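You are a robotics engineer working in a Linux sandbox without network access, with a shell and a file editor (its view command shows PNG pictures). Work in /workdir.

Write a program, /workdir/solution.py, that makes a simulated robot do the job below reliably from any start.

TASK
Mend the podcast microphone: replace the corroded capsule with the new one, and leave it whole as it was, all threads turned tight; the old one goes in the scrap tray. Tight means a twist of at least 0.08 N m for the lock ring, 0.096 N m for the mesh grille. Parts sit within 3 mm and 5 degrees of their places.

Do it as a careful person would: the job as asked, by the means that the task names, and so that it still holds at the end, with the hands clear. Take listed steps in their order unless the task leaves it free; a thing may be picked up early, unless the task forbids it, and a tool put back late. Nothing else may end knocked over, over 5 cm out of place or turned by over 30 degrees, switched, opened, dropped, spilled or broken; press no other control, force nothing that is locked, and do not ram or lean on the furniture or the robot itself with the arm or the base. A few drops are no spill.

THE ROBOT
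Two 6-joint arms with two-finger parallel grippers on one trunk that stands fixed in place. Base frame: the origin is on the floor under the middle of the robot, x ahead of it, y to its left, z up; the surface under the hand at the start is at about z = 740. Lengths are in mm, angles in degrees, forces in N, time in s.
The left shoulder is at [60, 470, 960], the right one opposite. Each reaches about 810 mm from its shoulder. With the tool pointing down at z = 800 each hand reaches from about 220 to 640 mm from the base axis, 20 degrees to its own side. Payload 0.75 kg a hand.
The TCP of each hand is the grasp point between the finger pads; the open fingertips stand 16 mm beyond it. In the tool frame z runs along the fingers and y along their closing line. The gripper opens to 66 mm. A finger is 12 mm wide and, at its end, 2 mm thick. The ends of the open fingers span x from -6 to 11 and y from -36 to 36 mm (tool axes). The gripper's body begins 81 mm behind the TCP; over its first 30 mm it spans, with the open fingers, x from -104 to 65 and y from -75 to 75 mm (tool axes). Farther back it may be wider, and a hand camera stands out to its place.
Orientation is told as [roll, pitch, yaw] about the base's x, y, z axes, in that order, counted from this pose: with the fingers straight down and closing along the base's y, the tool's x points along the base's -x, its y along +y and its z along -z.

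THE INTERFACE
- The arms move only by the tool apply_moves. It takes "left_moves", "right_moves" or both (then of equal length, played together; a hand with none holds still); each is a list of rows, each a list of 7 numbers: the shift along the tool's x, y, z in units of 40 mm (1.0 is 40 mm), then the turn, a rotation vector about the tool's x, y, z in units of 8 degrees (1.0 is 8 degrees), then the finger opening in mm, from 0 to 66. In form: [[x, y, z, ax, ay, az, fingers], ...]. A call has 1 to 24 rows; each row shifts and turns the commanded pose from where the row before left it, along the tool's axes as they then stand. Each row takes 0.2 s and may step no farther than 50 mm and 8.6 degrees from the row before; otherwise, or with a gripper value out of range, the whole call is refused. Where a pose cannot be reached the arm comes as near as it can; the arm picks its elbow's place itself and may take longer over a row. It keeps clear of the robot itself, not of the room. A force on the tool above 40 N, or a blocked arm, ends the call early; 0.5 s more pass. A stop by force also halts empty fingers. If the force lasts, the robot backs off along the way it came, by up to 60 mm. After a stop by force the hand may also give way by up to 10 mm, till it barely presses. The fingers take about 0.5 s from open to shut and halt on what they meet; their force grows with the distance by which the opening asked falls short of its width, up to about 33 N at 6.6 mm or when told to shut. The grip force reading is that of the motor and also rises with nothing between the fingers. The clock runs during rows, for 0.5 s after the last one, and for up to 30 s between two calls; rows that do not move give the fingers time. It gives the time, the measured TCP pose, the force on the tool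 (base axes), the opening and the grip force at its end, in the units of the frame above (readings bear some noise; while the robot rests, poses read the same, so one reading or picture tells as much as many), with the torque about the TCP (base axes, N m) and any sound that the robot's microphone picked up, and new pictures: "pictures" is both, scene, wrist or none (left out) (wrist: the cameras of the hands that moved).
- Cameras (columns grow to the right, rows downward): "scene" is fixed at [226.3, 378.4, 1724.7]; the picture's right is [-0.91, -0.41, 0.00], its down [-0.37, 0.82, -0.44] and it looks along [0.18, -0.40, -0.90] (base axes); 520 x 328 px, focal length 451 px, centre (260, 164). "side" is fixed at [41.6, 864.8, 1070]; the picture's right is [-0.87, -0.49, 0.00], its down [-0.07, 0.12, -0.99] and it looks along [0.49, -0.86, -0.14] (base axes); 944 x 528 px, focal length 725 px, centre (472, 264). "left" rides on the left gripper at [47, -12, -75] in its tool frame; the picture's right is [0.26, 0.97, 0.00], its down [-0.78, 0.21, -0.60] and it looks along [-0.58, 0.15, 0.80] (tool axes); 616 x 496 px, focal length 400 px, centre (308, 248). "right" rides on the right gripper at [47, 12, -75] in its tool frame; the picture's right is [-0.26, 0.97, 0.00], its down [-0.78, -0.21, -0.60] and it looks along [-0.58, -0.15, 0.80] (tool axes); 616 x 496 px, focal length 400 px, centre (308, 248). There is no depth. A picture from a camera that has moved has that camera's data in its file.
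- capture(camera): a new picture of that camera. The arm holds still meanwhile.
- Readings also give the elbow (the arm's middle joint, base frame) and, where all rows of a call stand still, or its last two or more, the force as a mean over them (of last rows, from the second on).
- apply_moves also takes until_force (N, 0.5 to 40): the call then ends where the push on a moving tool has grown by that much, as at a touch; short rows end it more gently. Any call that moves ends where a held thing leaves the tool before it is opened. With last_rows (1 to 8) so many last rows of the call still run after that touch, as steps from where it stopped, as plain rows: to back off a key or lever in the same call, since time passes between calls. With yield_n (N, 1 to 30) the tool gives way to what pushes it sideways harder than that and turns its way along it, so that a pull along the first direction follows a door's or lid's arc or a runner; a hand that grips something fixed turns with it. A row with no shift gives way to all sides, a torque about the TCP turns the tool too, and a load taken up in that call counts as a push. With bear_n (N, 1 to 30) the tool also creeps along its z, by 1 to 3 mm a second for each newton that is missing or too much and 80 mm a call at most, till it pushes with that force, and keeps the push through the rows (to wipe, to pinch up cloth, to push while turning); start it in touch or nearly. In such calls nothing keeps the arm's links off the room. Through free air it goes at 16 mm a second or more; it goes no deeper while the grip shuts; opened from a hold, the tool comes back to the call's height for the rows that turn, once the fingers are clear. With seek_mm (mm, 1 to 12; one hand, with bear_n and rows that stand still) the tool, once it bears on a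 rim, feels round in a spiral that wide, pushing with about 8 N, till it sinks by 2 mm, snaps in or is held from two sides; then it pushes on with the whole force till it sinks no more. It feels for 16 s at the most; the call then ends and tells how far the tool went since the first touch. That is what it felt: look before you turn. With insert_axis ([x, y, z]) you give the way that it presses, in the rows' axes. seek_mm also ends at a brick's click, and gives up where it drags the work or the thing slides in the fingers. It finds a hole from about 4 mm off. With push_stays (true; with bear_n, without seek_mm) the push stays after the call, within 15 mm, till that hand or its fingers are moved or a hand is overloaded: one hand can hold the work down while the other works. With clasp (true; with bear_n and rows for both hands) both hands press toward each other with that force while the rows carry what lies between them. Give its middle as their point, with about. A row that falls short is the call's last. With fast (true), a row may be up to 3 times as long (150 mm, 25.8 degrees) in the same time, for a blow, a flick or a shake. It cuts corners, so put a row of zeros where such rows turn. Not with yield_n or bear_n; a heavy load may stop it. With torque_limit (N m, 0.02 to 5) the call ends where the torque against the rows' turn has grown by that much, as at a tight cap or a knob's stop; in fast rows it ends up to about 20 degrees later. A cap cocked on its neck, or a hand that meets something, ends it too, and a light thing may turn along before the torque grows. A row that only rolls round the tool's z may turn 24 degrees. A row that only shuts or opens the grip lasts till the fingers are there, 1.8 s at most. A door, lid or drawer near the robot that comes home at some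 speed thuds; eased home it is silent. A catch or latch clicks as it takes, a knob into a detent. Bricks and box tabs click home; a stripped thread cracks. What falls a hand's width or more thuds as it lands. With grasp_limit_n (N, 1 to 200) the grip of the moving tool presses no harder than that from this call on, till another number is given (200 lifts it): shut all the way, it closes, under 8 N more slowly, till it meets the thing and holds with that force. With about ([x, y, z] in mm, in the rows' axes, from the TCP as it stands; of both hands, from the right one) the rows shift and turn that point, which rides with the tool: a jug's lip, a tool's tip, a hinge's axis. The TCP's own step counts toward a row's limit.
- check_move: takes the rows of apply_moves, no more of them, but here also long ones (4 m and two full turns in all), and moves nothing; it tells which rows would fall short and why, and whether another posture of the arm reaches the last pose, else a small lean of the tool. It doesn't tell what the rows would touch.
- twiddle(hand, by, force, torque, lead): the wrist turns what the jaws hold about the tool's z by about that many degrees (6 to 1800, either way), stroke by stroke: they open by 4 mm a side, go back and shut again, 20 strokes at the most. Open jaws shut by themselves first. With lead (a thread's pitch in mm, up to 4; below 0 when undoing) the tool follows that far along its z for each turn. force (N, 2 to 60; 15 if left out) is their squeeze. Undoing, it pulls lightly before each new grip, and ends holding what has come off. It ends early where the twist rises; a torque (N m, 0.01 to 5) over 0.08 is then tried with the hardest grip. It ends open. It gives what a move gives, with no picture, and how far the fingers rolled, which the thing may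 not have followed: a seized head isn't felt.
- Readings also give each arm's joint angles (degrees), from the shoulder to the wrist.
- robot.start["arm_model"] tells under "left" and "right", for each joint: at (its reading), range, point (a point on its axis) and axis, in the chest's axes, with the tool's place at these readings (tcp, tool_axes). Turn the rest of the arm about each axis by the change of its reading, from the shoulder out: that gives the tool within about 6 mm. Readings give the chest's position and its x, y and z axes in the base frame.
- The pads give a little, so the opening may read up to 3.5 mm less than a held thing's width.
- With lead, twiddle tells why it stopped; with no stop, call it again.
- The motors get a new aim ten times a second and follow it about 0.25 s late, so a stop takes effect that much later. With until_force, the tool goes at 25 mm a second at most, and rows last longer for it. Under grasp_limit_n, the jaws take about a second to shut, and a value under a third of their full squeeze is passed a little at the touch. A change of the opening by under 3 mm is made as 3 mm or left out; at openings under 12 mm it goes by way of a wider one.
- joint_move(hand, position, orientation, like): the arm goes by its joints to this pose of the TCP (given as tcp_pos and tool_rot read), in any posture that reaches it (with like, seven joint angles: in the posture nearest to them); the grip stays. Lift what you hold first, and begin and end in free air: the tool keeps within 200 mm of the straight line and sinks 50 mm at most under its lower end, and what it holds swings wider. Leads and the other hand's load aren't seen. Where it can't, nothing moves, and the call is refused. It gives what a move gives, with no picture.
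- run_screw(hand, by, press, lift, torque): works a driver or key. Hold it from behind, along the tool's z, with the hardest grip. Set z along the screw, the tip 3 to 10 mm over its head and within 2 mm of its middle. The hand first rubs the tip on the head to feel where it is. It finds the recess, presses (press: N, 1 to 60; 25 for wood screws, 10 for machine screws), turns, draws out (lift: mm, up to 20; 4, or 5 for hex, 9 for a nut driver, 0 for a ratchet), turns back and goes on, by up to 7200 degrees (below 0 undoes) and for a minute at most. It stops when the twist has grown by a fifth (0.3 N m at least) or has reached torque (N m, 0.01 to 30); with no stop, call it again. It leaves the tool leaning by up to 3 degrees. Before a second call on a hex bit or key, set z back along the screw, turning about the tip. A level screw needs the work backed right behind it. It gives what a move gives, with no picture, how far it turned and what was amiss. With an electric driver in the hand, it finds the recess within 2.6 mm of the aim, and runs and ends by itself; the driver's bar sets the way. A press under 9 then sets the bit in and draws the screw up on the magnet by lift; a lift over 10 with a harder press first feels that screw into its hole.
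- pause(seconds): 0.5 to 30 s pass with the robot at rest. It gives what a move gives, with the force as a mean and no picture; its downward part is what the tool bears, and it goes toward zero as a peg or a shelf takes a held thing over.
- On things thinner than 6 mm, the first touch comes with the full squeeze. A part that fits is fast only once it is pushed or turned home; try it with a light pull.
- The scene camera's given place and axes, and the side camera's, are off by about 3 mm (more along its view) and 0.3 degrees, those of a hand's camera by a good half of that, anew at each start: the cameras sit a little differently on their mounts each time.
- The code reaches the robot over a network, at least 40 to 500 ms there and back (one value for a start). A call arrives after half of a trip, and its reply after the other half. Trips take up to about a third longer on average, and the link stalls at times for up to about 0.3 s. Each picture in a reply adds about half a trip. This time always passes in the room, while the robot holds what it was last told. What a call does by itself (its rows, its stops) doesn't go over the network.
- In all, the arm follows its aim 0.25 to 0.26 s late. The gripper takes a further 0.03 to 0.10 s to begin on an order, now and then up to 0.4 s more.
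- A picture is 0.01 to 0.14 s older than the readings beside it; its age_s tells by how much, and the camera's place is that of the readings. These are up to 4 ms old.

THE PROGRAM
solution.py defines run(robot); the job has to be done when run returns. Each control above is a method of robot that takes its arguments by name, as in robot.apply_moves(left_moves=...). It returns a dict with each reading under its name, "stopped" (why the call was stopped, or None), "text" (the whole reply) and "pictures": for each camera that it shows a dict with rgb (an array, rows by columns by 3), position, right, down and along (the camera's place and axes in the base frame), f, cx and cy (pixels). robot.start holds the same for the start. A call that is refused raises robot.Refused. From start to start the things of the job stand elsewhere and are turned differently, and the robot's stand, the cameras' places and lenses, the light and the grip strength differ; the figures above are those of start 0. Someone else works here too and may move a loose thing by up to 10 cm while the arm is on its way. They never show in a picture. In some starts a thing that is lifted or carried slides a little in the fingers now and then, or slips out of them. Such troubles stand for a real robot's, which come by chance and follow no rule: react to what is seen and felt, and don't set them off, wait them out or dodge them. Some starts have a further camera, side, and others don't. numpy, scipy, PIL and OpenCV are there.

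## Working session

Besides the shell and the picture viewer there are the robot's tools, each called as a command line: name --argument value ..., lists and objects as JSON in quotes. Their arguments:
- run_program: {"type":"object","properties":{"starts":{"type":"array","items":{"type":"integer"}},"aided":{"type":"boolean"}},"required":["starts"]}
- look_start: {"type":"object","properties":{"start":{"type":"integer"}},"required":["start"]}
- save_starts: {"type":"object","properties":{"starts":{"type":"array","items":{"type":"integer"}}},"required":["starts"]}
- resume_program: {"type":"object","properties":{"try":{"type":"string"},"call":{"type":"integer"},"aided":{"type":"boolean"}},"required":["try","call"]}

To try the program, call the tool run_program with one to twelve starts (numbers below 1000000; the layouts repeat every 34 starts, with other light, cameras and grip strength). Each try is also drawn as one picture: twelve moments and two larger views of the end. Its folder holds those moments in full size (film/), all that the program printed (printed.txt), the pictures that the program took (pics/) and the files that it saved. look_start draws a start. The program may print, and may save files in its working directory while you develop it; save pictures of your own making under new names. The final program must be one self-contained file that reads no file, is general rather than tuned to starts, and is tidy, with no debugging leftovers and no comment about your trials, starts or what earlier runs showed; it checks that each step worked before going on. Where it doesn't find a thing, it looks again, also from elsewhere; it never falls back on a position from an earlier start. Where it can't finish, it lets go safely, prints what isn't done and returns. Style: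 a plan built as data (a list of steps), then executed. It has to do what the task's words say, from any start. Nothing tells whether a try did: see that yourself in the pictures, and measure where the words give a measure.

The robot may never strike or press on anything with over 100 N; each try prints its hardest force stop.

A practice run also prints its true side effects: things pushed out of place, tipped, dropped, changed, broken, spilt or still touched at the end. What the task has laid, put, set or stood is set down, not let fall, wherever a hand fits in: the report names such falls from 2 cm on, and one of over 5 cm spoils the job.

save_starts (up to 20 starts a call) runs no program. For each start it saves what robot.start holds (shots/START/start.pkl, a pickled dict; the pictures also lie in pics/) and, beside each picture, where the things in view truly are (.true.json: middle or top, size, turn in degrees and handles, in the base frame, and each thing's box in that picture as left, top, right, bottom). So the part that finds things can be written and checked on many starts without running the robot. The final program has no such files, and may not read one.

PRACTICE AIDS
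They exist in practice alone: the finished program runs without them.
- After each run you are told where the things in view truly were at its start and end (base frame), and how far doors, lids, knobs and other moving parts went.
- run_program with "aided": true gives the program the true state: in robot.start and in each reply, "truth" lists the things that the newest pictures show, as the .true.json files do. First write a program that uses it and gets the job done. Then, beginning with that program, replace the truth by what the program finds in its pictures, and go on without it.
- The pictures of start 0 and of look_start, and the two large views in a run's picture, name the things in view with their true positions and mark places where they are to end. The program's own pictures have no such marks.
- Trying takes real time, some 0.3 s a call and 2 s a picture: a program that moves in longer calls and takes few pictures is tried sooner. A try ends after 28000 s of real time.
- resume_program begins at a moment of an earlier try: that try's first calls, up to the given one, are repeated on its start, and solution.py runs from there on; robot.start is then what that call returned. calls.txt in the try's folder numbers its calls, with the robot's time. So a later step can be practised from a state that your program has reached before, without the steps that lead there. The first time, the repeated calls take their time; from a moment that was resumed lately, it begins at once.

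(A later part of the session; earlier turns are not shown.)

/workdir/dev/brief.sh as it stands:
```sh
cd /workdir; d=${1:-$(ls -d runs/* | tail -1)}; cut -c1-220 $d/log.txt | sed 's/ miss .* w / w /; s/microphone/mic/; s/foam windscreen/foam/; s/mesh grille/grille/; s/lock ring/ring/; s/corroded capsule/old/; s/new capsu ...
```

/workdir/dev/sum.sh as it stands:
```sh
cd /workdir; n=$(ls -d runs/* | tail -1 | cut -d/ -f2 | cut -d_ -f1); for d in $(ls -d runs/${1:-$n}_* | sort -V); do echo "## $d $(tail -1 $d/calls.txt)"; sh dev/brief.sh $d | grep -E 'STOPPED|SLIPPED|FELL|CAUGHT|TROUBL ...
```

run_program --starts '[16,17,18,19,20,21,22,23,24,25,26,27]' --aided true

```text
start 16: the program ran to its end; ended at 1035 s after 650 calls; force stops 0; side effects: none; picture: runs/040_start16/film.png
truly, at the start (base frame, mm): podcast microphone middle [477.0, 94.0, 796.0], turned -130.0 degrees; new capsule middle [362.0, 72.0, 755.0], turned 24.0 degrees; foam windscreen middle [477.0, 94.0, 876.0], turned -130.0 degrees; mesh grille middle [477.0, 94.0, 864.0], turned -130.0 degrees; scrap tray top [502.0, -70.0, 744.0], turned -90.0 degrees; capsule holder middle [362.0, -40.0, 746.0], turned 90.0 degrees; scrap tray middle [502.0, -70.0, 753.0], turned -90.0 degrees
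truly, at the end (base frame, mm): podcast microphone middle [465.0, 105.0, 796.0], turned -131.0 degrees; new capsule middle [465.0, 105.0, 859.0], turned 10.0 degrees; foam windscreen middle [465.0, 105.0, 876.0], turned -106.0 degrees; mesh grille middle [465.0, 105.0, 864.0], turned 44.0 degrees; corroded capsule middle [506.0, -71.0, 759.0], turned 161.0 degrees; scrap tray top [502.0, -70.0, 744.0], turned -90.0 degrees; red keycap middle [362.0, 560.0, 745.0], turned -94.0 degrees; purple keycap middle [362.0, 508.0, 745.0], turned -92.0 degrees; white keycap middle [422.0, 560.0, 745.0], turned -99.0 degrees; black keycap middle [362.0, 456.0, 745.0], turned -84.0 degrees; blue keycap middle [422.0, 508.0, 745.0], turned -84.0 degrees; red plug middle [408.0, -465.0, 745.0], turned 90.0 degrees; orange keycap middle [422.0, 456.0, 745.0], turned -99.0 degrees; yellow keycap middle [482.0, 560.0, 745.0], turned -92.0 degrees; keypad case middle [462.0, 710.0, 757.0], turned -90.0 degrees; red plug middle [408.0, -425.0, 745.0], turned 90.0 degrees
Trying again, because the left hand does not reach [465. 109. 875.].
The microphone is mended.

start 17: the program ran to its end; ended at 952 s after 612 calls; force stops 0; side effects: none; picture: runs/040_start17/film.png
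truly, at the start (base frame, mm): podcast microphone middle [504.0, 89.0, 796.0], turned -107.0 degrees; new capsule middle [346.0, 68.0, 755.0], turned 27.0 degrees; foam windscreen middle [504.0, 89.0, 876.0], turned -107.0 degrees; mesh grille middle [504.0, 89.0, 864.0], turned -107.0 degrees; scrap tray top [486.0, -65.0, 744.0], turned 0.0 degrees; capsule holder middle [362.0, -90.0, 746.0], turned 90.0 degrees; scrap tray middle [486.0, -65.0, 753.0], turned 0.0 degrees; black keycap middle [362.0, 406.0, 745.0], turned -84.0 degrees; orange keycap middle [422.0, 406.0, 745.0], turned -99.0 degrees; purple keycap middle [362.0, 458.0, 745.0], turned -92.0 degrees; blue keycap middle [422.0, 458.0, 745.0], turned -84.0 degrees
truly, at the end (base frame, mm): podcast microphone middle [475.0, 105.0, 796.0], turned -98.0 degrees; new capsule middle [475.0, 105.0, 859.0], turned 36.0 degrees; foam windscreen middle [475.0, 104.0, 876.0], turned -104.0 degrees; mesh grille middle [475.0, 105.0, 864.0], turned 75.0 degrees; corroded capsule middle [478.0, -71.0, 759.0], turned -130.0 degrees; scrap tray top [486.0, -66.0, 744.0], turned 0.0 degrees; red keycap middle [362.0, 510.0, 745.0], turned -94.0 degrees; red plug middle [408.0, -515.0, 745.0], turned 90.0 degrees; purple keycap middle [362.0, 458.0, 745.0], turned -92.0 degrees; white keycap middle [422.0, 510.0, 745.0], turned -99.0 degrees; red plug middle [408.0, -475.0, 745.0], turned 90.0 degrees; keypad case middle [462.0, 660.0, 757.0], turned -90.0 degrees; blue keycap middle [422.0, 458.0, 745.0], turned -84.0 degrees; black keycap middle [362.0, 406.0, 745.0], turned -84.0 degrees; yellow keycap middle [482.0, 510.0, 745.0], turned -92.0 degrees; orange keycap middle [422.0, 406.0, 745.0], turned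 -99.0 degrees
The microphone is mended.

start 18: the program ran to its end; ended at 1116 s after 605 calls; force stops 0; side effects: none; picture: runs/040_start18/film.png
truly, at the start (base frame, mm): podcast microphone middle [394.0, 92.0, 796.0], turned -121.0 degrees; new capsule middle [280.0, -195.0, 755.0], turned 55.0 degrees; foam windscreen middle [394.0, 92.0, 876.0], turned -121.0 degrees; mesh grille middle [394.0, 92.0, 864.0], turned -121.0 degrees; scrap tray top [514.0, -85.0, 744.0], turned -48.0 degrees; capsule holder middle [362.0, -140.0, 746.0], turned 90.0 degrees; scrap tray middle [514.0, -85.0, 753.0], turned -48.0 degrees; black keycap middle [362.0, 356.0, 745.0], turned -84.0 degrees; orange keycap middle [422.0, 356.0, 745.0], turned -99.0 degrees; purple keycap middle [362.0, 408.0, 745.0], turned -92.0 degrees; blue keycap middle [422.0, 408.0, 745.0], turned -84.0 degrees; jog wheel middle [542.0, 350.0, 748.0], turned 90.0 degrees; red keycap middle [362.0, 460.0, 745.0], turned -94.0 degrees
truly, at the end (base frame, mm): podcast microphone middle [395.0, 90.0, 796.0], turned -121.0 degrees; new capsule middle [395.0, 90.0, 859.0], turned 116.0 degrees; foam windscreen middle [395.0, 91.0, 876.0], turned -121.0 degrees; mesh grille middle [395.0, 90.0, 864.0], turned 61.0 degrees; corroded capsule middle [517.0, -85.0, 759.0], turned -161.0 degrees; scrap tray top [514.0, -85.0, 744.0], turned -48.0 degrees; red plug middle [408.0, -565.0, 745.0], turned 90.0 degrees; red plug middle [408.0, -525.0, 745.0], turned 90.0 degrees; red keycap middle [362.0, 460.0, 745.0], turned -94.0 degrees; keypad case middle [462.0, 610.0, 757.0], turned -90.0 degrees; white keycap middle [422.0, 460.0, 745.0], turned -99.0 degrees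; purple keycap middle [362.0, 408.0, 745.0], turned -92.0 degrees; blue keycap middle [422.0, 408.0, 745.0], turned -84.0 degrees; yellow keycap middle [482.0, 460.0, 745.0], turned -92.0 degrees; black keycap middle [362.0, 356.0, 745.0], turned -84.0 degrees; red patch lead middle [524.0, -545.0, 742.0]
The microphone is mended.

start 19: the program ran to its end; ended at 975 s after 578 calls; force stops 0; side effects: none; picture: runs/040_start19/film.png
truly, at the start (base frame, mm): podcast microphone middle [519.0, 141.0, 796.0], turned -140.0 degrees; new capsule middle [397.0, 31.0, 755.0], turned -179.0 degrees; foam windscreen middle [519.0, 141.0, 876.0], turned -140.0 degrees; mesh grille middle [519.0, 141.0, 864.0], turned -140.0 degrees; scrap tray top [497.0, -62.0, 744.0], turned -91.0 degrees; black keycap middle [412.0, 406.0, 745.0], turned -84.0 degrees; orange keycap middle [472.0, 406.0, 745.0], turned -99.0 degrees; capsule holder middle [412.0, -90.0, 746.0], turned 90.0 degrees; purple keycap middle [412.0, 458.0, 745.0], turned -92.0 degrees; blue keycap middle [472.0, 458.0, 745.0], turned -84.0 degrees; jog wheel middle [592.0, 400.0, 748.0], turned 90.0 degrees; green keycap middle [532.0, 458.0, 745.0], turned -90.0 degrees; scrap tray middle [497.0, -62.0, 753.0], turned -91.0 degrees; red keycap middle [412.0, 510.0, 745.0], turned -94.0 degrees; white keycap middle [472.0, 510.0, 745.0], turned -99.0 degrees; yellow keycap middle [532.0, 510.0, 745.0], turned -92.0 degrees
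truly, at the end (base frame, mm): podcast microphone middle [503.0, 155.0, 796.0], turned -144.0 degrees; new capsule middle [503.0, 155.0, 859.0], turned -167.0 degrees; foam windscreen middle [503.0, 155.0, 876.0], turned -173.0 degrees; mesh grille middle [503.0, 155.0, 864.0], turned 35.0 degrees; corroded capsule middle [504.0, -67.0, 759.0], turned -176.0 degrees; scrap tray top [498.0, -63.0, 744.0], turned -91.0 degrees; red keycap middle [412.0, 510.0, 745.0], turned -94.0 degrees; purple keycap middle [412.0, 458.0, 745.0], turned -92.0 degrees; red plug middle [458.0, -515.0, 745.0], turned 90.0 degrees; white keycap middle [472.0, 510.0, 745.0], turned -99.0 degrees; red plug middle [458.0, -475.0, 745.0], turned 90.0 degrees; black keycap middle [412.0, 406.0, 745.0], turned -84.0 degrees; blue keycap middle [472.0, 458.0, 745.0], turned -84.0 degrees; keypad case middle [512.0, 660.0, 757.0], turned -90.0 degrees; yellow keycap middle [532.0, 510.0, 745.0], turned -92.0 degrees; orange keycap middle [472.0, 406.0, 745.0], turned -99.0 degrees
The microphone is mended.

start 20: the program ran to its end; ended at 1001 s after 571 calls; force stops 0; side effects: none; picture: runs/040_start20/film.png
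truly, at the start (base frame, mm): podcast microphone middle [353.0, 63.0, 796.0], turned -104.0 degrees; new capsule middle [321.0, -61.0, 755.0], turned -46.0 degrees; foam windscreen middle [353.0, 63.0, 876.0], turned -104.0 degrees; mesh grille middle [353.0, 63.0, 864.0], turned -104.0 degrees; scrap tray top [542.0, 43.0, 744.0], turned -32.0 degrees; black keycap middle [412.0, 406.0, 745.0], turned -84.0 degrees; scrap tray middle [542.0, 43.0, 753.0], turned -32.0 degrees; capsule holder middle [412.0, -90.0, 746.0], turned 90.0 degrees; purple keycap middle [412.0, 458.0, 745.0], turned -92.0 degrees; jog wheel middle [592.0, 400.0, 748.0], turned 90.0 degrees; red keycap middle [412.0, 510.0, 745.0], turned -94.0 degrees; white keycap middle [472.0, 510.0, 745.0], turned -99.0 degrees
truly, at the end (base frame, mm): podcast microphone middle [354.0, 61.0, 796.0], turned -106.0 degrees; new capsule middle [354.0, 62.0, 859.0], turned -45.0 degrees; foam windscreen middle [353.0, 62.0, 876.0], turned -105.0 degrees; mesh grille middle [354.0, 61.0, 864.0], turned 77.0 degrees; corroded capsule middle [550.0, 40.0, 759.0], turned -93.0 degrees; scrap tray top [542.0, 43.0, 744.0], turned -32.0 degrees; red plug middle [458.0, -515.0, 745.0], turned 90.0 degrees; red plug middle [458.0, -475.0, 745.0], turned 90.0 degrees; red patch lead middle [574.0, -495.0, 742.0]; jog wheel middle [592.0, 400.0, 748.0], turned 90.0 degrees
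The microphone is mended.

start 21: the program ran to its end; ended at 1042 s after 688 calls; force stops 0; side effects: none; picture: runs/040_start21/film.png
truly, at the start (base frame, mm): podcast microphone middle [483.0, 104.0, 796.0], turned -33.0 degrees; new capsule middle [382.0, -184.0, 755.0], turned -69.0 degrees; foam windscreen middle [483.0, 104.0, 876.0], turned -33.0 degrees; mesh grille middle [483.0, 104.0, 864.0], turned -33.0 degrees; scrap tray top [556.0, -63.0, 744.0], turned 146.0 degrees; capsule holder middle [412.0, -90.0, 746.0], turned 90.0 degrees; black keycap middle [412.0, 406.0, 745.0], turned -84.0 degrees; orange keycap middle [472.0, 406.0, 745.0], turned -99.0 degrees; scrap tray middle [556.0, -63.0, 753.0], turned 146.0 degrees; purple keycap middle [412.0, 458.0, 745.0], turned -92.0 degrees; blue keycap middle [472.0, 458.0, 745.0], turned -84.0 degrees; jog wheel middle [592.0, 400.0, 748.0], turned 90.0 degrees; green keycap middle [532.0, 458.0, 745.0], turned -90.0 degrees; red keycap middle [412.0, 510.0, 745.0], turned -94.0 degrees; white keycap middle [472.0, 510.0, 745.0], turned -99.0 degrees
truly, at the end (base frame, mm): podcast microphone middle [474.0, 113.0, 796.0], turned -32.0 degrees; new capsule middle [475.0, 113.0, 859.0], turned -82.0 degrees; foam windscreen middle [475.0, 113.0, 876.0], turned -164.0 degrees; mesh grille middle [474.0, 113.0, 864.0], turned 143.0 degrees; corroded capsule middle [560.0, -64.0, 759.0], turned -54.0 degrees; scrap tray top [556.0, -63.0, 744.0], turned 146.0 degrees; red keycap middle [412.0, 510.0, 745.0], turned -94.0 degrees; purple keycap middle [412.0, 458.0, 745.0], turned -92.0 degrees; red plug middle [458.0, -515.0, 745.0], turned 90.0 degrees; white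 keycap middle [472.0, 510.0, 745.0], turned -99.0 degrees; red plug middle [458.0, -475.0, 745.0], turned 90.0 degrees; black keycap middle [412.0, 406.0, 745.0], turned -84.0 degrees; blue keycap middle [472.0, 458.0, 745.0], turned -84.0 degrees; keypad case middle [512.0, 660.0, 757.0], turned -90.0 degrees; yellow keycap middle [532.0, 510.0, 745.0], turned -92.0 degrees; orange keycap middle [472.0, 406.0, 745.0], turned -99.0 degrees
The microphone is mended.

start 22: the program ran to its end; ended at 984 s after 567 calls; force stops 0; side effects: none; picture: runs/040_start22/film.png
truly, at the start (base frame, mm): podcast microphone middle [375.0, 72.0, 796.0], turned -56.0 degrees; new capsule middle [497.0, 65.0, 755.0], turned 149.0 degrees; foam windscreen middle [375.0, 72.0, 876.0], turned -56.0 degrees; mesh grille middle [375.0, 72.0, 864.0], turned -56.0 degrees; scrap tray top [502.0, -120.0, 744.0], turned -90.0 degrees; capsule holder middle [362.0, -90.0, 746.0], turned 90.0 degrees; scrap tray middle [502.0, -120.0, 753.0], turned -90.0 degrees; black keycap middle [362.0, 406.0, 745.0], turned -84.0 degrees; orange keycap middle [422.0, 406.0, 745.0], turned -99.0 degrees; purple keycap middle [362.0, 458.0, 745.0], turned -92.0 degrees; blue keycap middle [422.0, 458.0, 745.0], turned -84.0 degrees
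truly, at the end (base frame, mm): podcast microphone middle [375.0, 73.0, 796.0], turned -57.0 degrees; new capsule middle [375.0, 73.0, 859.0], turned 139.0 degrees; foam windscreen middle [376.0, 73.0, 876.0], turned -58.0 degrees; mesh grille middle [375.0, 73.0, 864.0], turned 140.0 degrees; corroded capsule middle [510.0, -120.0, 759.0], turned -98.0 degrees; scrap tray top [502.0, -120.0, 744.0], turned -90.0 degrees; red keycap middle [362.0, 510.0, 745.0], turned -94.0 degrees; purple keycap middle [362.0, 458.0, 745.0], turned -92.0 degrees; red plug middle [408.0, -515.0, 745.0], turned 90.0 degrees; white keycap middle [422.0, 510.0, 745.0], turned -99.0 degrees; red plug middle [408.0, -475.0, 745.0], turned 90.0 degrees; keypad case middle [462.0, 660.0, 757.0], turned -90.0 degrees; blue keycap middle [422.0, 458.0, 745.0], turned -84.0 degrees; black keycap middle [362.0, 406.0, 745.0], turned -84.0 degrees; yellow keycap middle [482.0, 510.0, 745.0], turned -92.0 degrees; orange keycap middle [422.0, 406.0, 745.0], turned -99.0 degrees
The microphone is mended.

start 23: the program ran to its end; ended at 1350 s after 750 calls; force stops 0; side effects: none; picture: runs/040_start23/film.png
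truly, at the start (base frame, mm): podcast microphone middle [389.0, 91.0, 796.0], turned -124.0 degrees; new capsule middle [405.0, -126.0, 755.0], turned -72.0 degrees; foam windscreen middle [389.0, 91.0, 876.0], turned -124.0 degrees; mesh grille middle [389.0, 91.0, 864.0], turned -124.0 degrees; scrap tray top [502.0, -70.0, 744.0], turned -90.0 degrees; capsule holder middle [362.0, -40.0, 746.0], turned 90.0 degrees; scrap tray middle [502.0, -70.0, 753.0], turned -90.0 degrees; black keycap middle [362.0, 456.0, 745.0], turned -84.0 degrees; orange keycap middle [422.0, 456.0, 745.0], turned -99.0 degrees; jog wheel middle [542.0, 450.0, 748.0], turned 90.0 degrees; leaflet middle [731.0, 78.0, 873.0], turned -90.0 degrees; blue keycap middle [422.0, 508.0, 745.0], turned -84.0 degrees; green keycap middle [482.0, 508.0, 745.0], turned -90.0 degrees
truly, at the end (base frame, mm): podcast microphone middle [387.0, 92.0, 796.0], turned -122.0 degrees; new capsule middle [387.0, 92.0, 859.0], turned -64.0 degrees; foam windscreen middle [387.0, 93.0, 876.0], turned -123.0 degrees; mesh grille middle [387.0, 92.0, 864.0], turned 36.0 degrees; corroded capsule middle [507.0, -75.0, 759.0], turned -165.0 degrees; scrap tray top [502.0, -70.0, 744.0], turned -90.0 degrees; red keycap middle [362.0, 560.0, 745.0], turned -94.0 degrees; purple keycap middle [362.0, 508.0, 745.0], turned -92.0 degrees; white keycap middle [422.0, 560.0, 745.0], turned -99.0 degrees; black keycap middle [362.0, 456.0, 745.0], turned -84.0 degrees; blue keycap middle [422.0, 508.0, 745.0], turned -84.0 degrees; red plug middle [408.0, -465.0, 745.0], turned 90.0 degrees; orange keycap middle [422.0, 456.0, 745.0], turned -99.0 degrees; yellow keycap middle [482.0, 560.0, 745.0], turned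 -92.0 degrees; green keycap middle [482.0, 508.0, 745.0], turned -90.0 degrees; keypad case middle [462.0, 710.0, 757.0], turned -90.0 degrees
The microphone is mended.

start 24: the program ran to its end; ended at 853 s after 557 calls; force stops 0; side effects: none; picture: runs/040_start24/film.png
truly, at the start (base frame, mm): podcast microphone middle [287.0, 60.0, 796.0], turned -63.0 degrees; new capsule middle [357.0, -155.0, 755.0], turned 151.0 degrees; foam windscreen middle [287.0, 60.0, 876.0], turned -63.0 degrees; mesh grille middle [287.0, 60.0, 864.0], turned -63.0 degrees; scrap tray top [441.0, 12.0, 744.0], turned -83.0 degrees; capsule holder middle [262.0, -90.0, 746.0], turned 90.0 degrees; scrap tray middle [441.0, 12.0, 753.0], turned -83.0 degrees; leaflet middle [609.0, 95.0, 873.0], turned -93.0 degrees; black keycap middle [262.0, 406.0, 745.0], turned -84.0 degrees; orange keycap middle [322.0, 406.0, 745.0], turned -99.0 degrees
truly, at the end (base frame, mm): podcast microphone middle [288.0, 59.0, 796.0], turned -63.0 degrees; new capsule middle [288.0, 59.0, 859.0], turned -178.0 degrees; foam windscreen middle [288.0, 59.0, 876.0], turned -63.0 degrees; mesh grille middle [288.0, 59.0, 864.0], turned 114.0 degrees; corroded capsule middle [445.0, 7.0, 759.0], turned -52.0 degrees; scrap tray top [441.0, 12.0, 744.0], turned -83.0 degrees; red plug middle [308.0, -515.0, 745.0], turned 90.0 degrees; keypad case middle [362.0, 660.0, 757.0], turned -90.0 degrees; red keycap middle [262.0, 510.0, 745.0], turned -94.0 degrees; white keycap middle [322.0, 510.0, 745.0], turned -99.0 degrees; red plug middle [308.0, -475.0, 745.0], turned 90.0 degrees; yellow keycap middle [382.0, 510.0, 745.0], turned -92.0 degrees; purple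 keycap middle [262.0, 458.0, 745.0], turned -92.0 degrees; blue keycap middle [322.0, 458.0, 745.0], turned -84.0 degrees; green keycap middle [382.0, 458.0, 745.0], turned -90.0 degrees; red patch lead middle [424.0, -495.0, 742.0]
The microphone is mended.

start 25: the program ran to its end; ended at 1012 s after 598 calls; force stops 0; side effects: none; picture: runs/040_start25/film.png
truly, at the start (base frame, mm): podcast microphone middle [381.0, 76.0, 796.0], turned -66.0 degrees; new capsule middle [505.0, 109.0, 755.0], turned -30.0 degrees; foam windscreen middle [381.0, 76.0, 876.0], turned -66.0 degrees; mesh grille middle [381.0, 76.0, 864.0], turned -66.0 degrees; scrap tray top [552.0, -70.0, 744.0], turned -90.0 degrees; capsule holder middle [412.0, -40.0, 746.0], turned 90.0 degrees; black keycap middle [412.0, 456.0, 745.0], turned -84.0 degrees; orange keycap middle [472.0, 456.0, 745.0], turned -99.0 degrees; scrap tray middle [552.0, -70.0, 753.0], turned -90.0 degrees; purple keycap middle [412.0, 508.0, 745.0], turned -92.0 degrees; blue keycap middle [472.0, 508.0, 745.0], turned -84.0 degrees
truly, at the end (base frame, mm): podcast microphone middle [383.0, 77.0, 796.0], turned -66.0 degrees; new capsule middle [382.0, 77.0, 859.0], turned -42.0 degrees; foam windscreen middle [383.0, 76.0, 876.0], turned -62.0 degrees; mesh grille middle [383.0, 77.0, 864.0], turned 103.0 degrees; corroded capsule middle [556.0, -67.0, 759.0], turned -43.0 degrees; scrap tray top [552.0, -70.0, 744.0], turned -90.0 degrees; red keycap middle [412.0, 560.0, 745.0], turned -94.0 degrees; purple keycap middle [412.0, 508.0, 745.0], turned -92.0 degrees; black keycap middle [412.0, 456.0, 745.0], turned -84.0 degrees; white keycap middle [472.0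, 560.0, 745.0], turned -99.0 degrees; blue keycap middle [472.0, 508.0, 745.0], turned -84.0 degrees; red plug middle [458.0, -465.0, 745.0], turned 90.0 degrees; orange keycap middle [472.0, 456.0, 745.0], turned -99.0 degrees; red plug middle [458.0, -425.0, 745.0], turned 90.0 degrees; yellow keycap middle [532.0, 560.0, 745.0], turned -92.0 degrees; keypad case middle [512.0, 710.0, 757.0], turned -90.0 degrees
The microphone is mended.

start 26: the program ran to its end; ended at 837 s after 561 calls; force stops 0; side effects: none; picture: runs/040_start26/film.png
truly, at the start (base frame, mm): podcast microphone middle [487.0, 195.0, 796.0], turned -113.0 degrees; new capsule middle [330.0, 45.0, 755.0], turned -31.0 degrees; foam windscreen middle [487.0, 195.0, 876.0], turned -113.0 degrees; mesh grille middle [487.0, 195.0, 864.0], turned -113.0 degrees; scrap tray top [507.0, 48.0, 744.0], turned 10.0 degrees; capsule holder middle [412.0, 60.0, 746.0], turned 90.0 degrees; scrap tray middle [507.0, 48.0, 753.0], turned 10.0 degrees; black keycap middle [412.0, 556.0, 745.0], turned -84.0 degrees; orange keycap middle [472.0, 556.0, 745.0], turned -99.0 degrees
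truly, at the end (base frame, mm): podcast microphone middle [484.0, 202.0, 796.0], turned -108.0 degrees; new capsule middle [484.0, 201.0, 859.0], turned 7.0 degrees; foam windscreen middle [485.0, 202.0, 876.0], turned -110.0 degrees; mesh grille middle [484.0, 202.0, 864.0], turned 64.0 degrees; corroded capsule middle [506.0, 38.0, 756.0], turned -71.0 degrees; scrap tray top [507.0, 48.0, 744.0], turned 10.0 degrees; purple keycap middle [412.0, 608.0, 745.0], turned -92.0 degrees; black keycap middle [412.0, 556.0, 745.0], turned -84.0 degrees; red keycap middle [412.0, 660.0, 745.0], turned -94.0 degrees; blue keycap middle [472.0, 608.0, 745.0], turned -84.0 degrees; orange keycap middle [472.0, 556.0, 745.0], turned -99.0 degrees; white keycap middle [472.0, 660.0, 745.0], turned -99.0 degrees; green keycap middle [532.0, 608.0, 745.0], turned -90.0 degrees; yellow keycap middle [532.0, 660.0, 745.0], turned -92.0 degrees; red plug middle [458.0, -365.0, 745.0], turned 90.0 degrees; jog wheel middle [592.0, 550.0, 748.0], turned 90.0 degrees
Trying again, because the corroded capsule has slipped from the fingers.
Trying again, because the new capsule has slipped from the fingers.
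The microphone is mended.

start 27: the program ran to its end; ended at 903 s after 526 calls; force stops 0; side effects: none; picture: runs/040_start27/film.png
truly, at the start (base frame, mm): podcast microphone middle [424.0, 225.0, 796.0], turned -50.0 degrees; new capsule middle [529.0, 178.0, 755.0], turned 85.0 degrees; foam windscreen middle [424.0, 225.0, 876.0], turned -50.0 degrees; mesh grille middle [424.0, 225.0, 864.0], turned -50.0 degrees; scrap tray top [551.0, 44.0, 744.0], turned -131.0 degrees; capsule holder middle [412.0, 10.0, 746.0], turned 90.0 degrees; scrap tray middle [551.0, 44.0, 753.0], turned -131.0 degrees; black keycap middle [412.0, 506.0, 745.0], turned -84.0 degrees; orange keycap middle [472.0, 506.0, 745.0], turned -99.0 degrees; purple keycap middle [412.0, 558.0, 745.0], turned -92.0 degrees; blue keycap middle [472.0, 558.0, 745.0], turned -84.0 degrees; jog wheel middle [592.0, 500.0, 748.0], turned 90.0 degrees; green keycap middle [532.0, 558.0, 745.0], turned -90.0 degrees; red keycap middle [412.0, 610.0, 745.0], turned -94.0 degrees; white keycap middle [472.0, 610.0, 745.0], turned -99.0 degrees
truly, at the end (base frame, mm): podcast microphone middle [425.0, 224.0, 796.0], turned -51.0 degrees; new capsule middle [425.0, 224.0, 859.0], turned 80.0 degrees; foam windscreen middle [424.0, 224.0, 876.0], turned -41.0 degrees; mesh grille middle [425.0, 224.0, 864.0], turned 141.0 degrees; corroded capsule middle [552.0, 34.0, 759.0], turned -54.0 degrees; scrap tray top [551.0, 44.0, 744.0], turned -131.0 degrees; red keycap middle [412.0, 610.0, 745.0], turned -94.0 degrees; purple keycap middle [412.0, 558.0, 745.0], turned -92.0 degrees; black keycap middle [412.0, 506.0, 745.0], turned -84.0 degrees; white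 keycap middle [472.0, 610.0, 745.0], turned -99.0 degrees; blue keycap middle [472.0, 558.0, 745.0], turned -84.0 degrees; orange keycap middle [472.0, 506.0, 745.0], turned -99.0 degrees; yellow keycap middle [532.0, 610.0, 745.0], turned -92.0 degrees; green keycap middle [532.0, 558.0, 745.0], turned -90.0 degrees; red plug middle [458.0, -415.0, 745.0], turned 90.0 degrees; keypad case middle [512.0, 760.0, 757.0], turned -90.0 degrees
The microphone is mended.
```

```bash
cd /workdir; sh dev/sum.sh 040
```

```text
## runs/040_start16 650 1034.7 s apply_moves
way old right 10 cramp 0.00; way old right 10 cramp 0.00; rise -0.03; rise 3.14; stroke 0.26 left 0.00; rise 2.47; stroke 0.30 left 0.00; STOPPED t896 at [337.1 165.1 741.8] w 49.0 stopped in row 3 (left hand): the held thing left the tool 
CAUGHT foam; ODD slid 13.3 deg 11.5 mm t928 at [461.8 110.6 877.7] w 54.2  T foam 460 109 914 y-40 t14
RETRY the left hand does not reach [465. 109. 875.]
CAUGHT foam; CAUGHT foam; CAUGHT foam; CAUGHT foam; CAUGHT foam; rise 0.01; 
## runs/040_start17 612 951.5 s apply_moves
ODD in the way t414 at [490.3 -72.6 770.2] w 18.9  T old 489 -72 785 y-126 t1
ODD in the way t436 at [479.3 -71.9 775.5] w 18.9  T old 478 -71 790 y-126 t1
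rise 0.05; rise 3.14; stroke 0.29 left 0.00; rise 1.37; stroke 0.29 left 0.00; STOPPED t900 at [343.9 173.9 739.2] w 49.4 stopped in row 3 (left hand): the held thing left the tool 
rise -0.05; 
## runs/040_start18 605 1116.0 s apply_moves
way old right 5 cramp 0.00; way old right 10 cramp 0.00; way new right 0 cramp 0.00; way new right 0 cramp 0.00; rise -0.06; rise 2.91; stroke 0.23 left 0.00; rise 2.78; stroke 0.29 left 0.00; STOPPED t1067 at [370.6 231.1 740.2] w 49.5 stopped in row 3 (left hand): the held thing left the tool 
rise -0.04; 
## runs/040_start19 578 975.2 s apply_moves
way old left 35 cramp 0.45; rise 0.25; rise 3.28; stroke 0.20 left 0.00; rise -0.59; stroke 0.23 left 0.00; STOPPED t917 at [357.9 311.7 741.0] w 49.2 stopped in row 3 (left hand): the held thing left the tool 
rise -0.07; 
## runs/040_start20 571 1001.1 s apply_moves
rise -0.06; rise 3.09; stroke 0.28 left 0.00; rise 2.93; stroke 0.25 left 0.00; STOPPED t949 at [387.8 201.1 740.0] w 49.8 stopped in row 3 (left hand): the held thing left the tool 
rise -0.08; 
## runs/040_start21 688 1042.2 s apply_moves
way old right 20 cramp 0.00; way new right 0 cramp 0.00; rise -0.27; rise 2.99; stroke 0.31 left 0.00; rise 2.97; stroke 0.26 left 0.00; STOPPED t978 at [417.8 247.9 739.0] w 49.4 stopped in row 3 (left hand): the held thing left the tool 
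CAUGHT foam; CAUGHT foam; rise 0.00; 
## runs/040_start22 567 983.6 s apply_moves
way old right 0 cramp 0.00; rise 0.54; rise 2.98; stroke 0.22 left 0.00; rise 2.78; stroke 0.28 left 0.00; STOPPED t933 at [405.5 214.1 739.6] w 49.3 stopped in row 2 (left hand): the held thing left the tool 
rise -0.03; 
## runs/040_start23 750 1349.9 s apply_moves
way old right 5 cramp 0.00; way old right 5 cramp 0.00; way new left 35 cramp 0.13; ODD slid 4.2 deg 2.6 mm t638 at [386.1 79.7 863.6] w 19.0  T new 398 93 873 y-26 t5
ODD slid 4.3 deg 2.7 mm t708 at [383.6 78.7 864.3] w 19.0  T new 394 91 872 y-37 t4
rise 0.27; rise 3.26; stroke 0.22 left 0.00; rise 2.72; stroke 0.27 left 0.00; STOPPED t1299 at [437.3 214.9 741.1] w 49.4 stopped in row 3 (left hand): the held thing left the tool 
rise -0.10; 
## runs/040_start24 557 853.2 s apply_moves
way new left 35 cramp 0.26; rise 0.04; ODD slid 0.2 deg 6.5 mm t411 at [293.3 64.4 885.3] w 31.5  T ring 292 61 883 y131 t2
rise 3.27; stroke 0.28 left 0.00; rise 2.85; stroke 0.26 left 0.00; STOPPED t809 at [352.7 192.6 741.4] w 50.0 stopped in row 3 (left hand): the held thing left the tool 
rise -0.05; 
## runs/040_start25 598 1011.7 s apply_moves
way old right 20 cramp 0.00; way old right 20 cramp 0.00; CAUGHT new; rise -0.10; rise 3.17; stroke 0.26 left 0.00; rise 2.66; stroke 0.23 left 0.00; STOPPED t964 at [453.9 209.0 741.7] w 49.6 stopped in row 3 (left hand): the held thing left the tool 
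rise -0.03; 
## runs/040_start26 561 837.4 s apply_moves
STOPPED t320 at [502.7 80.7 864.9] w 0.0 stopped in row 5 (left hand): the held thing left the tool heard: thud 
RETRY the old has slipped from the fingers
SLIPPED t321 at [501.7 81.8 865.0] w 0.0  T micro 487 195 796 y-113 t0 | old 606 178 752 y-54 t98
FELL [605.3 177.6 739.8] [0.9 0.5 -0.1] T old 606 178 752 y-54 t98
way old left 25 cramp 0.13; STOPPED t402 at [331.9 52.0 767.8] w 0.0 stopped in row 5 (left hand): the held thing left the tool 
RETRY the new has slipped from the fingers
SLIPPED t403 at [331.9 52.0 767.8] w 0.0  T micro 487 195 796 y-113 t0 | new 330 44 755 y-21 t0
FELL [329.3 48.7 739.7] [0.0 0.0 1.0] T new 330 44 755 y-21 t0
rise 0.22; rise 3.21; stroke 0.23 left 0.00; rise 2.85; stroke 0.22 left 0.00; STOPPED t798 at [408.0 321.5 740.5] w 51.1 stopped in row 3 (left hand): the held thing left the tool 
rise -0.04; 
## runs/040_start27 526 902.8 s apply_moves
ODD slid 1.7 deg 9.8 mm t402 at [549.4 37.3 778.5] w 18.9  T old 548 34 782 y-55 t1
rise 0.15; rise 3.32; stroke 0.26 left 0.00; rise 3.02; stroke 0.24 left 0.00; STOPPED t857 at [435.4 367.2 741.7] w 49.8 stopped in row 3 (left hand): the held thing left the tool 
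rise -0.04; 
```

```bash
cd /workdir && sh dev/brief.sh runs/040_start17 | sed -n '/== put the old/,/== put the new/p' | cut -c1-180; sh dev/brief.sh runs/040_start17 | grep -E 'carried|moved|^align'; ls runs/040_start17 runs/040_start17/film | head -30
```

```text
== put the old in the scrap tray t371
  tray [488.0 -70.0 740.0] [0.0 0.0 0.0] 0.95
way old left 35 cramp 0.00
  #40 see mic [471.2 104.3 740.8] d [-1.3 0.7 1.1 -0.0 -0.1] score 0.78 dbt 0.48
  #41 see mic [470.8 104.5 740.9] d [-0.4 0.2 0.0 0.2 -0.5] score 0.84 dbt 0.17
grip old t401 at [471.4 103.8 845.8] w 18.9  
lift stays 0.64 comes 0.28 t404 at [471.2 104.8 855.7] w 18.9  T micro 472 105 796 y-95 t0 | old 474 105 871 y-95 t0
  #42 hold old [15.8 0.2 27.1] [-31.8 -0.0] d [-1.2 0.2 -0.4 -0.0 -1.3] score 0.89
  down 22 [2.3 -2.6 26.2] [-1.8 0.5]
ODD in the way t414 at [490.3 -72.6 770.2] w 18.9  T old 489 -72 785 y-126 t1
  tray [490.0 152.0 740.0] [0.0 0.0 90.0] 0.10
  tray [478.0 -70.0 740.0] [0.0 0.0 0.0] 0.91
  #43 hold old [15.8 0.2 27.2] [-31.7 0.0] d [0.1 0.0 0.0 0.0 -0.1] score 0.90
ODD in the way t436 at [479.3 -71.9 775.5] w 18.9  T old 478 -71 790 y-126 t1
  tray [506.0 158.0 740.0] [0.0 0.0 72.0] 0.02
  tray [480.0 -70.0 740.0] [0.0 0.0 0.0] 0.91
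  #44 hold old [15.7 0.1 27.5] [-31.6 0.2] d [-0.1 -0.0 0.3 0.2 -0.2] score 0.89
  down 22 [1.3 1.1 21.8] [-0.6 -1.7]
  down 18 [1.3 0.7 18.7] [-1.3 -2.0]
  down 14 [0.2 -0.8 14.8] [-1.4 -1.6]
  down 10 [-1.2 0.5 7.2] [-0.8 -1.9]
  down 6 [1.7 -1.4 6.5] [-1.6 -1.2]
  down 2 [-0.7 -0.2 0.8] [-1.3 -1.1]
  down -2 [0.4 -1.0 0.9] [-1.5 -0.6]
  #45 see old [479.6 -70.6 745.2] d [-0.7 0.4 0.3 -0.2 -0.1] score 0.91 dbt 0.49
set down t468 at [478.2 -70.1 740.9] w 39.9  T old 478 -71 759 y-130 t0 | micro 472 105 796 y-95 t0
  tray [486.0 -72.0 740.0] [0.0 0.0 0.0] 0.82
== put the new in t474
align left [0.2 0.8 7.2] [47.7 -14.2 -78.4] 2
align left [-0.5 0.9 6.2] [47.7 -14.2 -78.4] 4
carried t88 at [471.0 116.9 740.8] w 40.1  T micro 472 117 797 y-107 t0
moved t96 at [474.6 113.7 740.7] w 65.9  T micro 475 114 796 y-107 t0
runs/040_start17:
calls.txt
film
film.png
log.txt
m001.jpg
m002.jpg
m003.jpg
m004.jpg
m005.jpg
m006.jpg
m007.jpg
m008.jpg
m009.jpg
m010.jpg
m011.jpg
m012.jpg
m013.jpg
m014.jpg
m015.jpg
m016.jpg
m017.jpg
m018.jpg
m019.jpg
m020.jpg
m021.jpg
m022.jpg
m023.jpg
m024.jpg
m025.jpg
```

```bash
cd /workdir && sh dev/brief.sh runs/040_start16 | sed -n '/== push the foam/,$p' | cut -c1-180
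```

```text
== push the foam on t883
way foam left 0 cramp 0.00
  #79 see foam [335.7 165.4 741.8] d [-0.7 0.1 0.5 0.5 0.0] score 0.96 dbt 0.29
  #80 see foam [336.4 165.1 741.5] d [0.7 -0.2 -0.4 0.6 -0.3] score 0.93 dbt 0.23
STOPPED t896 at [337.1 165.1 741.8] w 49.0 stopped in row 3 (left hand): the held thing left the tool; the commanded pose is now the measured one 
grip foam t897 at [337.6 164.8 741.8] w 49.0  
  #81 hold foam [3.5 0.4 41.8] [-1.6 -0.1] d [-1.1 0.3 0.5 -0.1 1.2] score 0.89
  #82 hold foam [3.6 0.4 41.9] [-1.8 -0.1] d [0.0 -0.0 0.0 -0.0 0.2] score 0.87
  #83 see mic [461.5 110.8 742.2] d [-4.3 2.9 -0.2 -0.6 -0.6] score 0.67 dbt 0.21
  down 159 [-0.2 0.9 157.0] [-0.4 -0.6]
  down 155 [-1.1 1.0 152.9] [0.1 -1.1]
  down 151 [0.5 -0.4 149.9] [-0.2 -0.9]
  down 147 [1.2 -0.4 147.4] [-0.8 -0.7]
  down 143 [0.6 0.0 144.7] [-1.1 -0.7]
  down 139 [0.5 -0.1 140.9] [-1.3 -0.6]
  down 135 [0.4 0.6 136.8] [-1.5 -0.9]
  down 131 [0.1 0.1 131.3] [-1.6 -1.0]
  down 127 [0.6 -0.2 130.1] [-1.9 -0.9]
  down 123 [0.8 0.4 126.3] [-2.3 -1.1]
  down 119 [1.1 0.2 126.2] [-2.9 -1.2]
CAUGHT t925 at [462.6 111.0 868.4] w 54.2  T foam 460 109 905 y-40 t15 | micro 466 105 796 y-131 t0
  #84 hold foam [-0.8 0.2 31.3] [11.4 -0.5] d [3.4 -0.4 -9.8 -0.4 -5.3] score 0.85
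ODD slid 13.3 deg 11.5 mm t928 at [461.8 110.6 877.7] w 54.2  T foam 460 109 914 y-40 t14
  #85 see mic [464.9 108.5 742.5] d [3.5 -2.2 0.3 0.0 0.3] score 0.85 dbt 0.17
RETRY the left hand does not reach [465. 109. 875.]
  #86 hold foam [-0.8 0.3 31.3] [11.4 -0.7] d [-0.0 0.0 -0.0 -0.2 0.1] score 0.87
  #87 see mic [462.3 110.1 741.0] d [-2.2 1.4 -1.5 0.2 0.4] score 0.77 dbt 0.55
  down 159 [-1.4 0.5 154.3] [0.9 -0.6]
  down 155 [0.6 -1.0 153.4] [0.6 -0.1]
  down 151 [1.2 -1.5 152.0] [0.0 0.6]
  down 147 [0.3 0.1 147.7] [-0.1 0.5]
  down 143 [1.0 -0.2 145.2] [-0.6 0.6]
  down 139 [1.0 -0.1 142.2] [-1.1 0.7]
  down 135 [1.1 -0.4 141.9] [-1.6 0.9]
  down 131 [1.1 -0.5 138.5] [-2.2 1.1]
CAUGHT t948 at [463.4 109.6 879.5] w 54.2  T foam 464 106 908 y-105 t2 | micro 466 105 796 y-131 t0
  #88 hold foam [-0.8 0.4 31.2] [11.3 -0.8] d [0.0 0.0 -0.0 -0.1 0.0] score 0.86
  #89 see mic [460.9 110.1 741.7] d [-1.3 -0.1 0.7 -0.0 0.2] score 0.78 dbt 0.57
  down 140 [1.8 -0.1 144.5] [-1.6 0.4]
  down 136 [2.3 -0.2 142.5] [-2.7 0.5]
  down 132 [2.5 -0.4 141.4] [-4.0 0.6]
CAUGHT t969 at [463.2 109.9 883.1] w 54.2  T foam 464 106 912 y-105 t2 | micro 466 105 796 y-131 t0
  #90 hold foam [-0.8 0.4 31.2] [11.4 -0.8] d [-0.0 0.0 -0.0 -0.0 -0.1] score 0.86
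  #91 see mic [461.0 110.2 740.7] d [0.1 0.1 -1.0 -0.0 -0.0] score 0.77 dbt 0.57
  down 143 [1.7 -0.3 144.0] [-0.9 0.2]
  down 139 [1.7 -0.1 143.3] [-1.8 0.2]
  down 135 [1.9 -0.1 142.4] [-2.7 0.3]
CAUGHT t979 at [463.0 109.6 883.1] w 54.2  T foam 464 106 911 y-104 t2 | micro 466 105 796 y-131 t0
  #92 hold foam [-0.8 0.4 31.2] [11.4 -0.8] d [0.0 -0.0 -0.0 0.0 0.0] score 0.86
  #93 see mic [461.2 110.0 740.1] d [0.2 -0.2 -0.5 -0.0 -0.0] score 0.78 dbt 0.57
  down 144 [0.5 -1.6 147.2] [-0.9 0.4]
  down 140 [1.2 -0.9 144.1] [-1.5 0.8]
  down 136 [1.3 -0.7 143.0] [-2.2 1.2]
  down 132 [1.6 -0.6 142.6] [-3.0 1.5]
CAUGHT t988 at [463.2 110.0 882.8] w 54.2  T foam 464 106 911 y-105 t3 | micro 466 105 796 y-131 t0
  #94 hold foam [-0.8 0.4 31.2] [11.4 -0.8] d [-0.0 0.0 0.0 -0.0 -0.1] score 0.85
  #95 see mic [461.0 110.0 740.1] d [-0.2 0.1 -0.1 0.0 0.0] score 0.79 dbt 0.57
  down 144 [2.7 -0.0 144.3] [-1.3 -0.4]
  down 140 [2.6 0.1 144.1] [-2.6 -0.4]
  down 136 [2.7 0.1 143.5] [-4.0 -0.5]
  down 132 [2.9 0.0 142.8] [-4.5 -0.5]
CAUGHT t998 at [463.0 109.9 882.9] w 54.2  T foam 464 106 911 y-105 t3 | micro 466 105 796 y-131 t0
  #96 hold foam [-0.8 0.4 31.2] [11.5 -0.9] d [0.0 0.0 -0.0 -0.0 -0.0] score 0.86
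  #97 see mic [461.0 109.9 740.0] d [0.0 -0.1 -0.1 -0.0 -0.0] score 0.78 dbt 0.57
  down 144 [0.9 0.0 143.4] [-0.9 0.0]
  down 140 [1.1 0.2 143.1] [-1.4 -0.0]
  down 136 [1.2 0.2 142.9] [-2.0 -0.1]
  down 132 [1.1 0.0 139.8] [-2.5 -0.1]
  down 128 [1.3 0.4 135.0] [-3.2 -0.3]
  down 124 [1.5 0.6 128.7] [-3.7 -0.6]
  down 120 [1.8 0.4 123.7] [-3.9 -0.8]
  down 116 [2.0 0.3 119.4] [-4.0 -0.9]
  down 112 [1.4 0.6 114.6] [-3.7 -1.2]
  down 108 [1.8 -0.1 110.8] [-3.9 -1.2]
  down 104 [2.0 0.2 107.6] [-4.0 -1.3]
  down 100 [2.0 -0.1 107.3] [-4.0 -1.2]
  down 96 [1.9 -0.3 106.4] [-3.9 -1.0]
put on t1024 at [463.8 108.8 848.1] w 65.9  T foam 465 105 876 y-106 t0 | micro 465 105 796 y-131 t0
  #98 see mic [464.0 109.4 740.6] d [2.6 -0.4 0.5 0.2 0.8] score 0.91 dbt 0.05
  #99 see foam [464.0 109.3 847.6] d [-0.0 0.0 -0.0 0.3 0.9] score 0.87 dbt 0.30
rise 0.01
== take the hands away t1024
```

```bash
cd /workdir && grep "in the way" runs/040_start17/log.txt | cut -c1-200; cat dev/sheet.py; python3 dev/sheet.py 3 360 360 runs/040_start16/m082.jpg runs/040_start16/m083.jpg runs/040_start16/m085.jpg runs/040_start16/m089.jpg runs/040_start16/m098.jpg runs/040_start21/m09[0-9].jpg | head -3; sh dev/brief.sh runs/040_start21 | sed -n '/== push the foam/,$p' | cut -c1-180 | grep -v down
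```

```text
ODD in the way t414 at [490.3 -72.6 770.2] miss [2.9 -1.8 4.2] spin 0 F [0.3 0.0 1.6] tw 0.07 w 18.9  T corroded capsule 489 -72 785 y-126 t1
ODD in the way t436 at [479.3 -71.9 775.5] miss [1.3 -1.9 5.5] spin 0 F [-2.5 1.6 3.3] tw -0.01 w 18.9  T corroded capsule 478 -71 790 y-126 t1
import sys
from PIL import Image, ImageDraw
def sheet(files,out,cols=3,w=616,h=496):
    rows=(len(files)+cols-1)//cols
    W=Image.new('RGB',(cols*w,rows*h))
    for i,f in enumerate(files):
        im=Image.open(f).convert('RGB') if isinstance(f,str) else Image.fromarray(f)
        k=min(w/im.width,h/im.height); im=im.resize((int(im.width*k),int(im.height*k)),Image.LANCZOS)
        if isinstance(f,str): ImageDraw.Draw(im).text((3,im.height-12),f[-32:],fill=(255,255,0))
        W.paste(im,(i%cols*w,i//cols*h))
    W.save(out)
if __name__=='__main__':
    c,w,h=map(int,sys.argv[1:4]); sheet(sys.argv[4:],'/workdir/t.png',c,w,h)
== push the foam on t961
way foam left 0 cramp 0.00
  #127 see foam [415.8 248.7 739.2] d [0.1 -0.3 0.6 -0.4 0.2] score 0.94 dbt 0.26
  #128 see foam [415.7 249.0 738.9] d [-0.2 0.2 -0.3 -0.7 0.2] score 0.92 dbt 0.18
STOPPED t978 at [417.8 247.9 739.0] w 49.4 stopped in row 3 (left hand): the held thing left the tool; the commanded pose is now the measured one 
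grip foam t979 at [418.0 248.2 739.0] w 49.4  
  #129 hold foam [4.1 0.0 40.9] [0.5 0.1] d [-1.0 0.1 -0.2 0.1 -0.5] score 0.87
  #130 hold foam [4.3 0.0 40.8] [0.2 0.1] d [0.0 0.0 -0.1 0.1 0.3] score 0.88
  #131 see mic [475.7 113.5 738.7] d [0.9 -1.0 -0.4 -0.2 0.2] score 0.92 dbt 0.40
CAUGHT t998 at [477.5 112.3 883.6] w 50.1  T foam 476 112 914 y-164 t3 | micro 474 113 796 y-32 t0
  #132 hold foam [4.3 0.1 40.3] [0.2 -0.0] d [0.0 -0.0 -0.5 -0.1 0.0] score 0.88
  #133 see mic [475.3 113.6 738.8] d [-0.5 0.2 0.1 -0.1 -0.0] score 0.92 dbt 0.42
CAUGHT t1010 at [476.2 113.3 883.5] w 50.2  T foam 475 113 914 y-164 t0 | micro 474 113 796 y-32 t0
  #134 hold foam [4.8 0.0 39.5] [-0.5 -0.1] d [0.1 -0.1 -0.8 -0.1 0.6] score 0.85
  #135 see mic [475.7 113.2 738.7] d [0.4 -0.3 -0.0 -0.2 -0.1] score 0.90 dbt 0.55
put on t1034 at [475.3 114.3 846.6] w 65.9  T foam 475 113 876 y-164 t0 | micro 474 113 796 y-32 t0
  #136 see mic [476.2 113.6 739.0] d [0.4 0.3 0.2 -0.1 0.3] score 0.95 dbt 0.08
  #137 see foam [476.2 113.6 846.0] d [-0.0 0.0 -0.0 -0.1 0.2] score 0.92 dbt 0.21
rise 0.00
== take the hands away t1034
```

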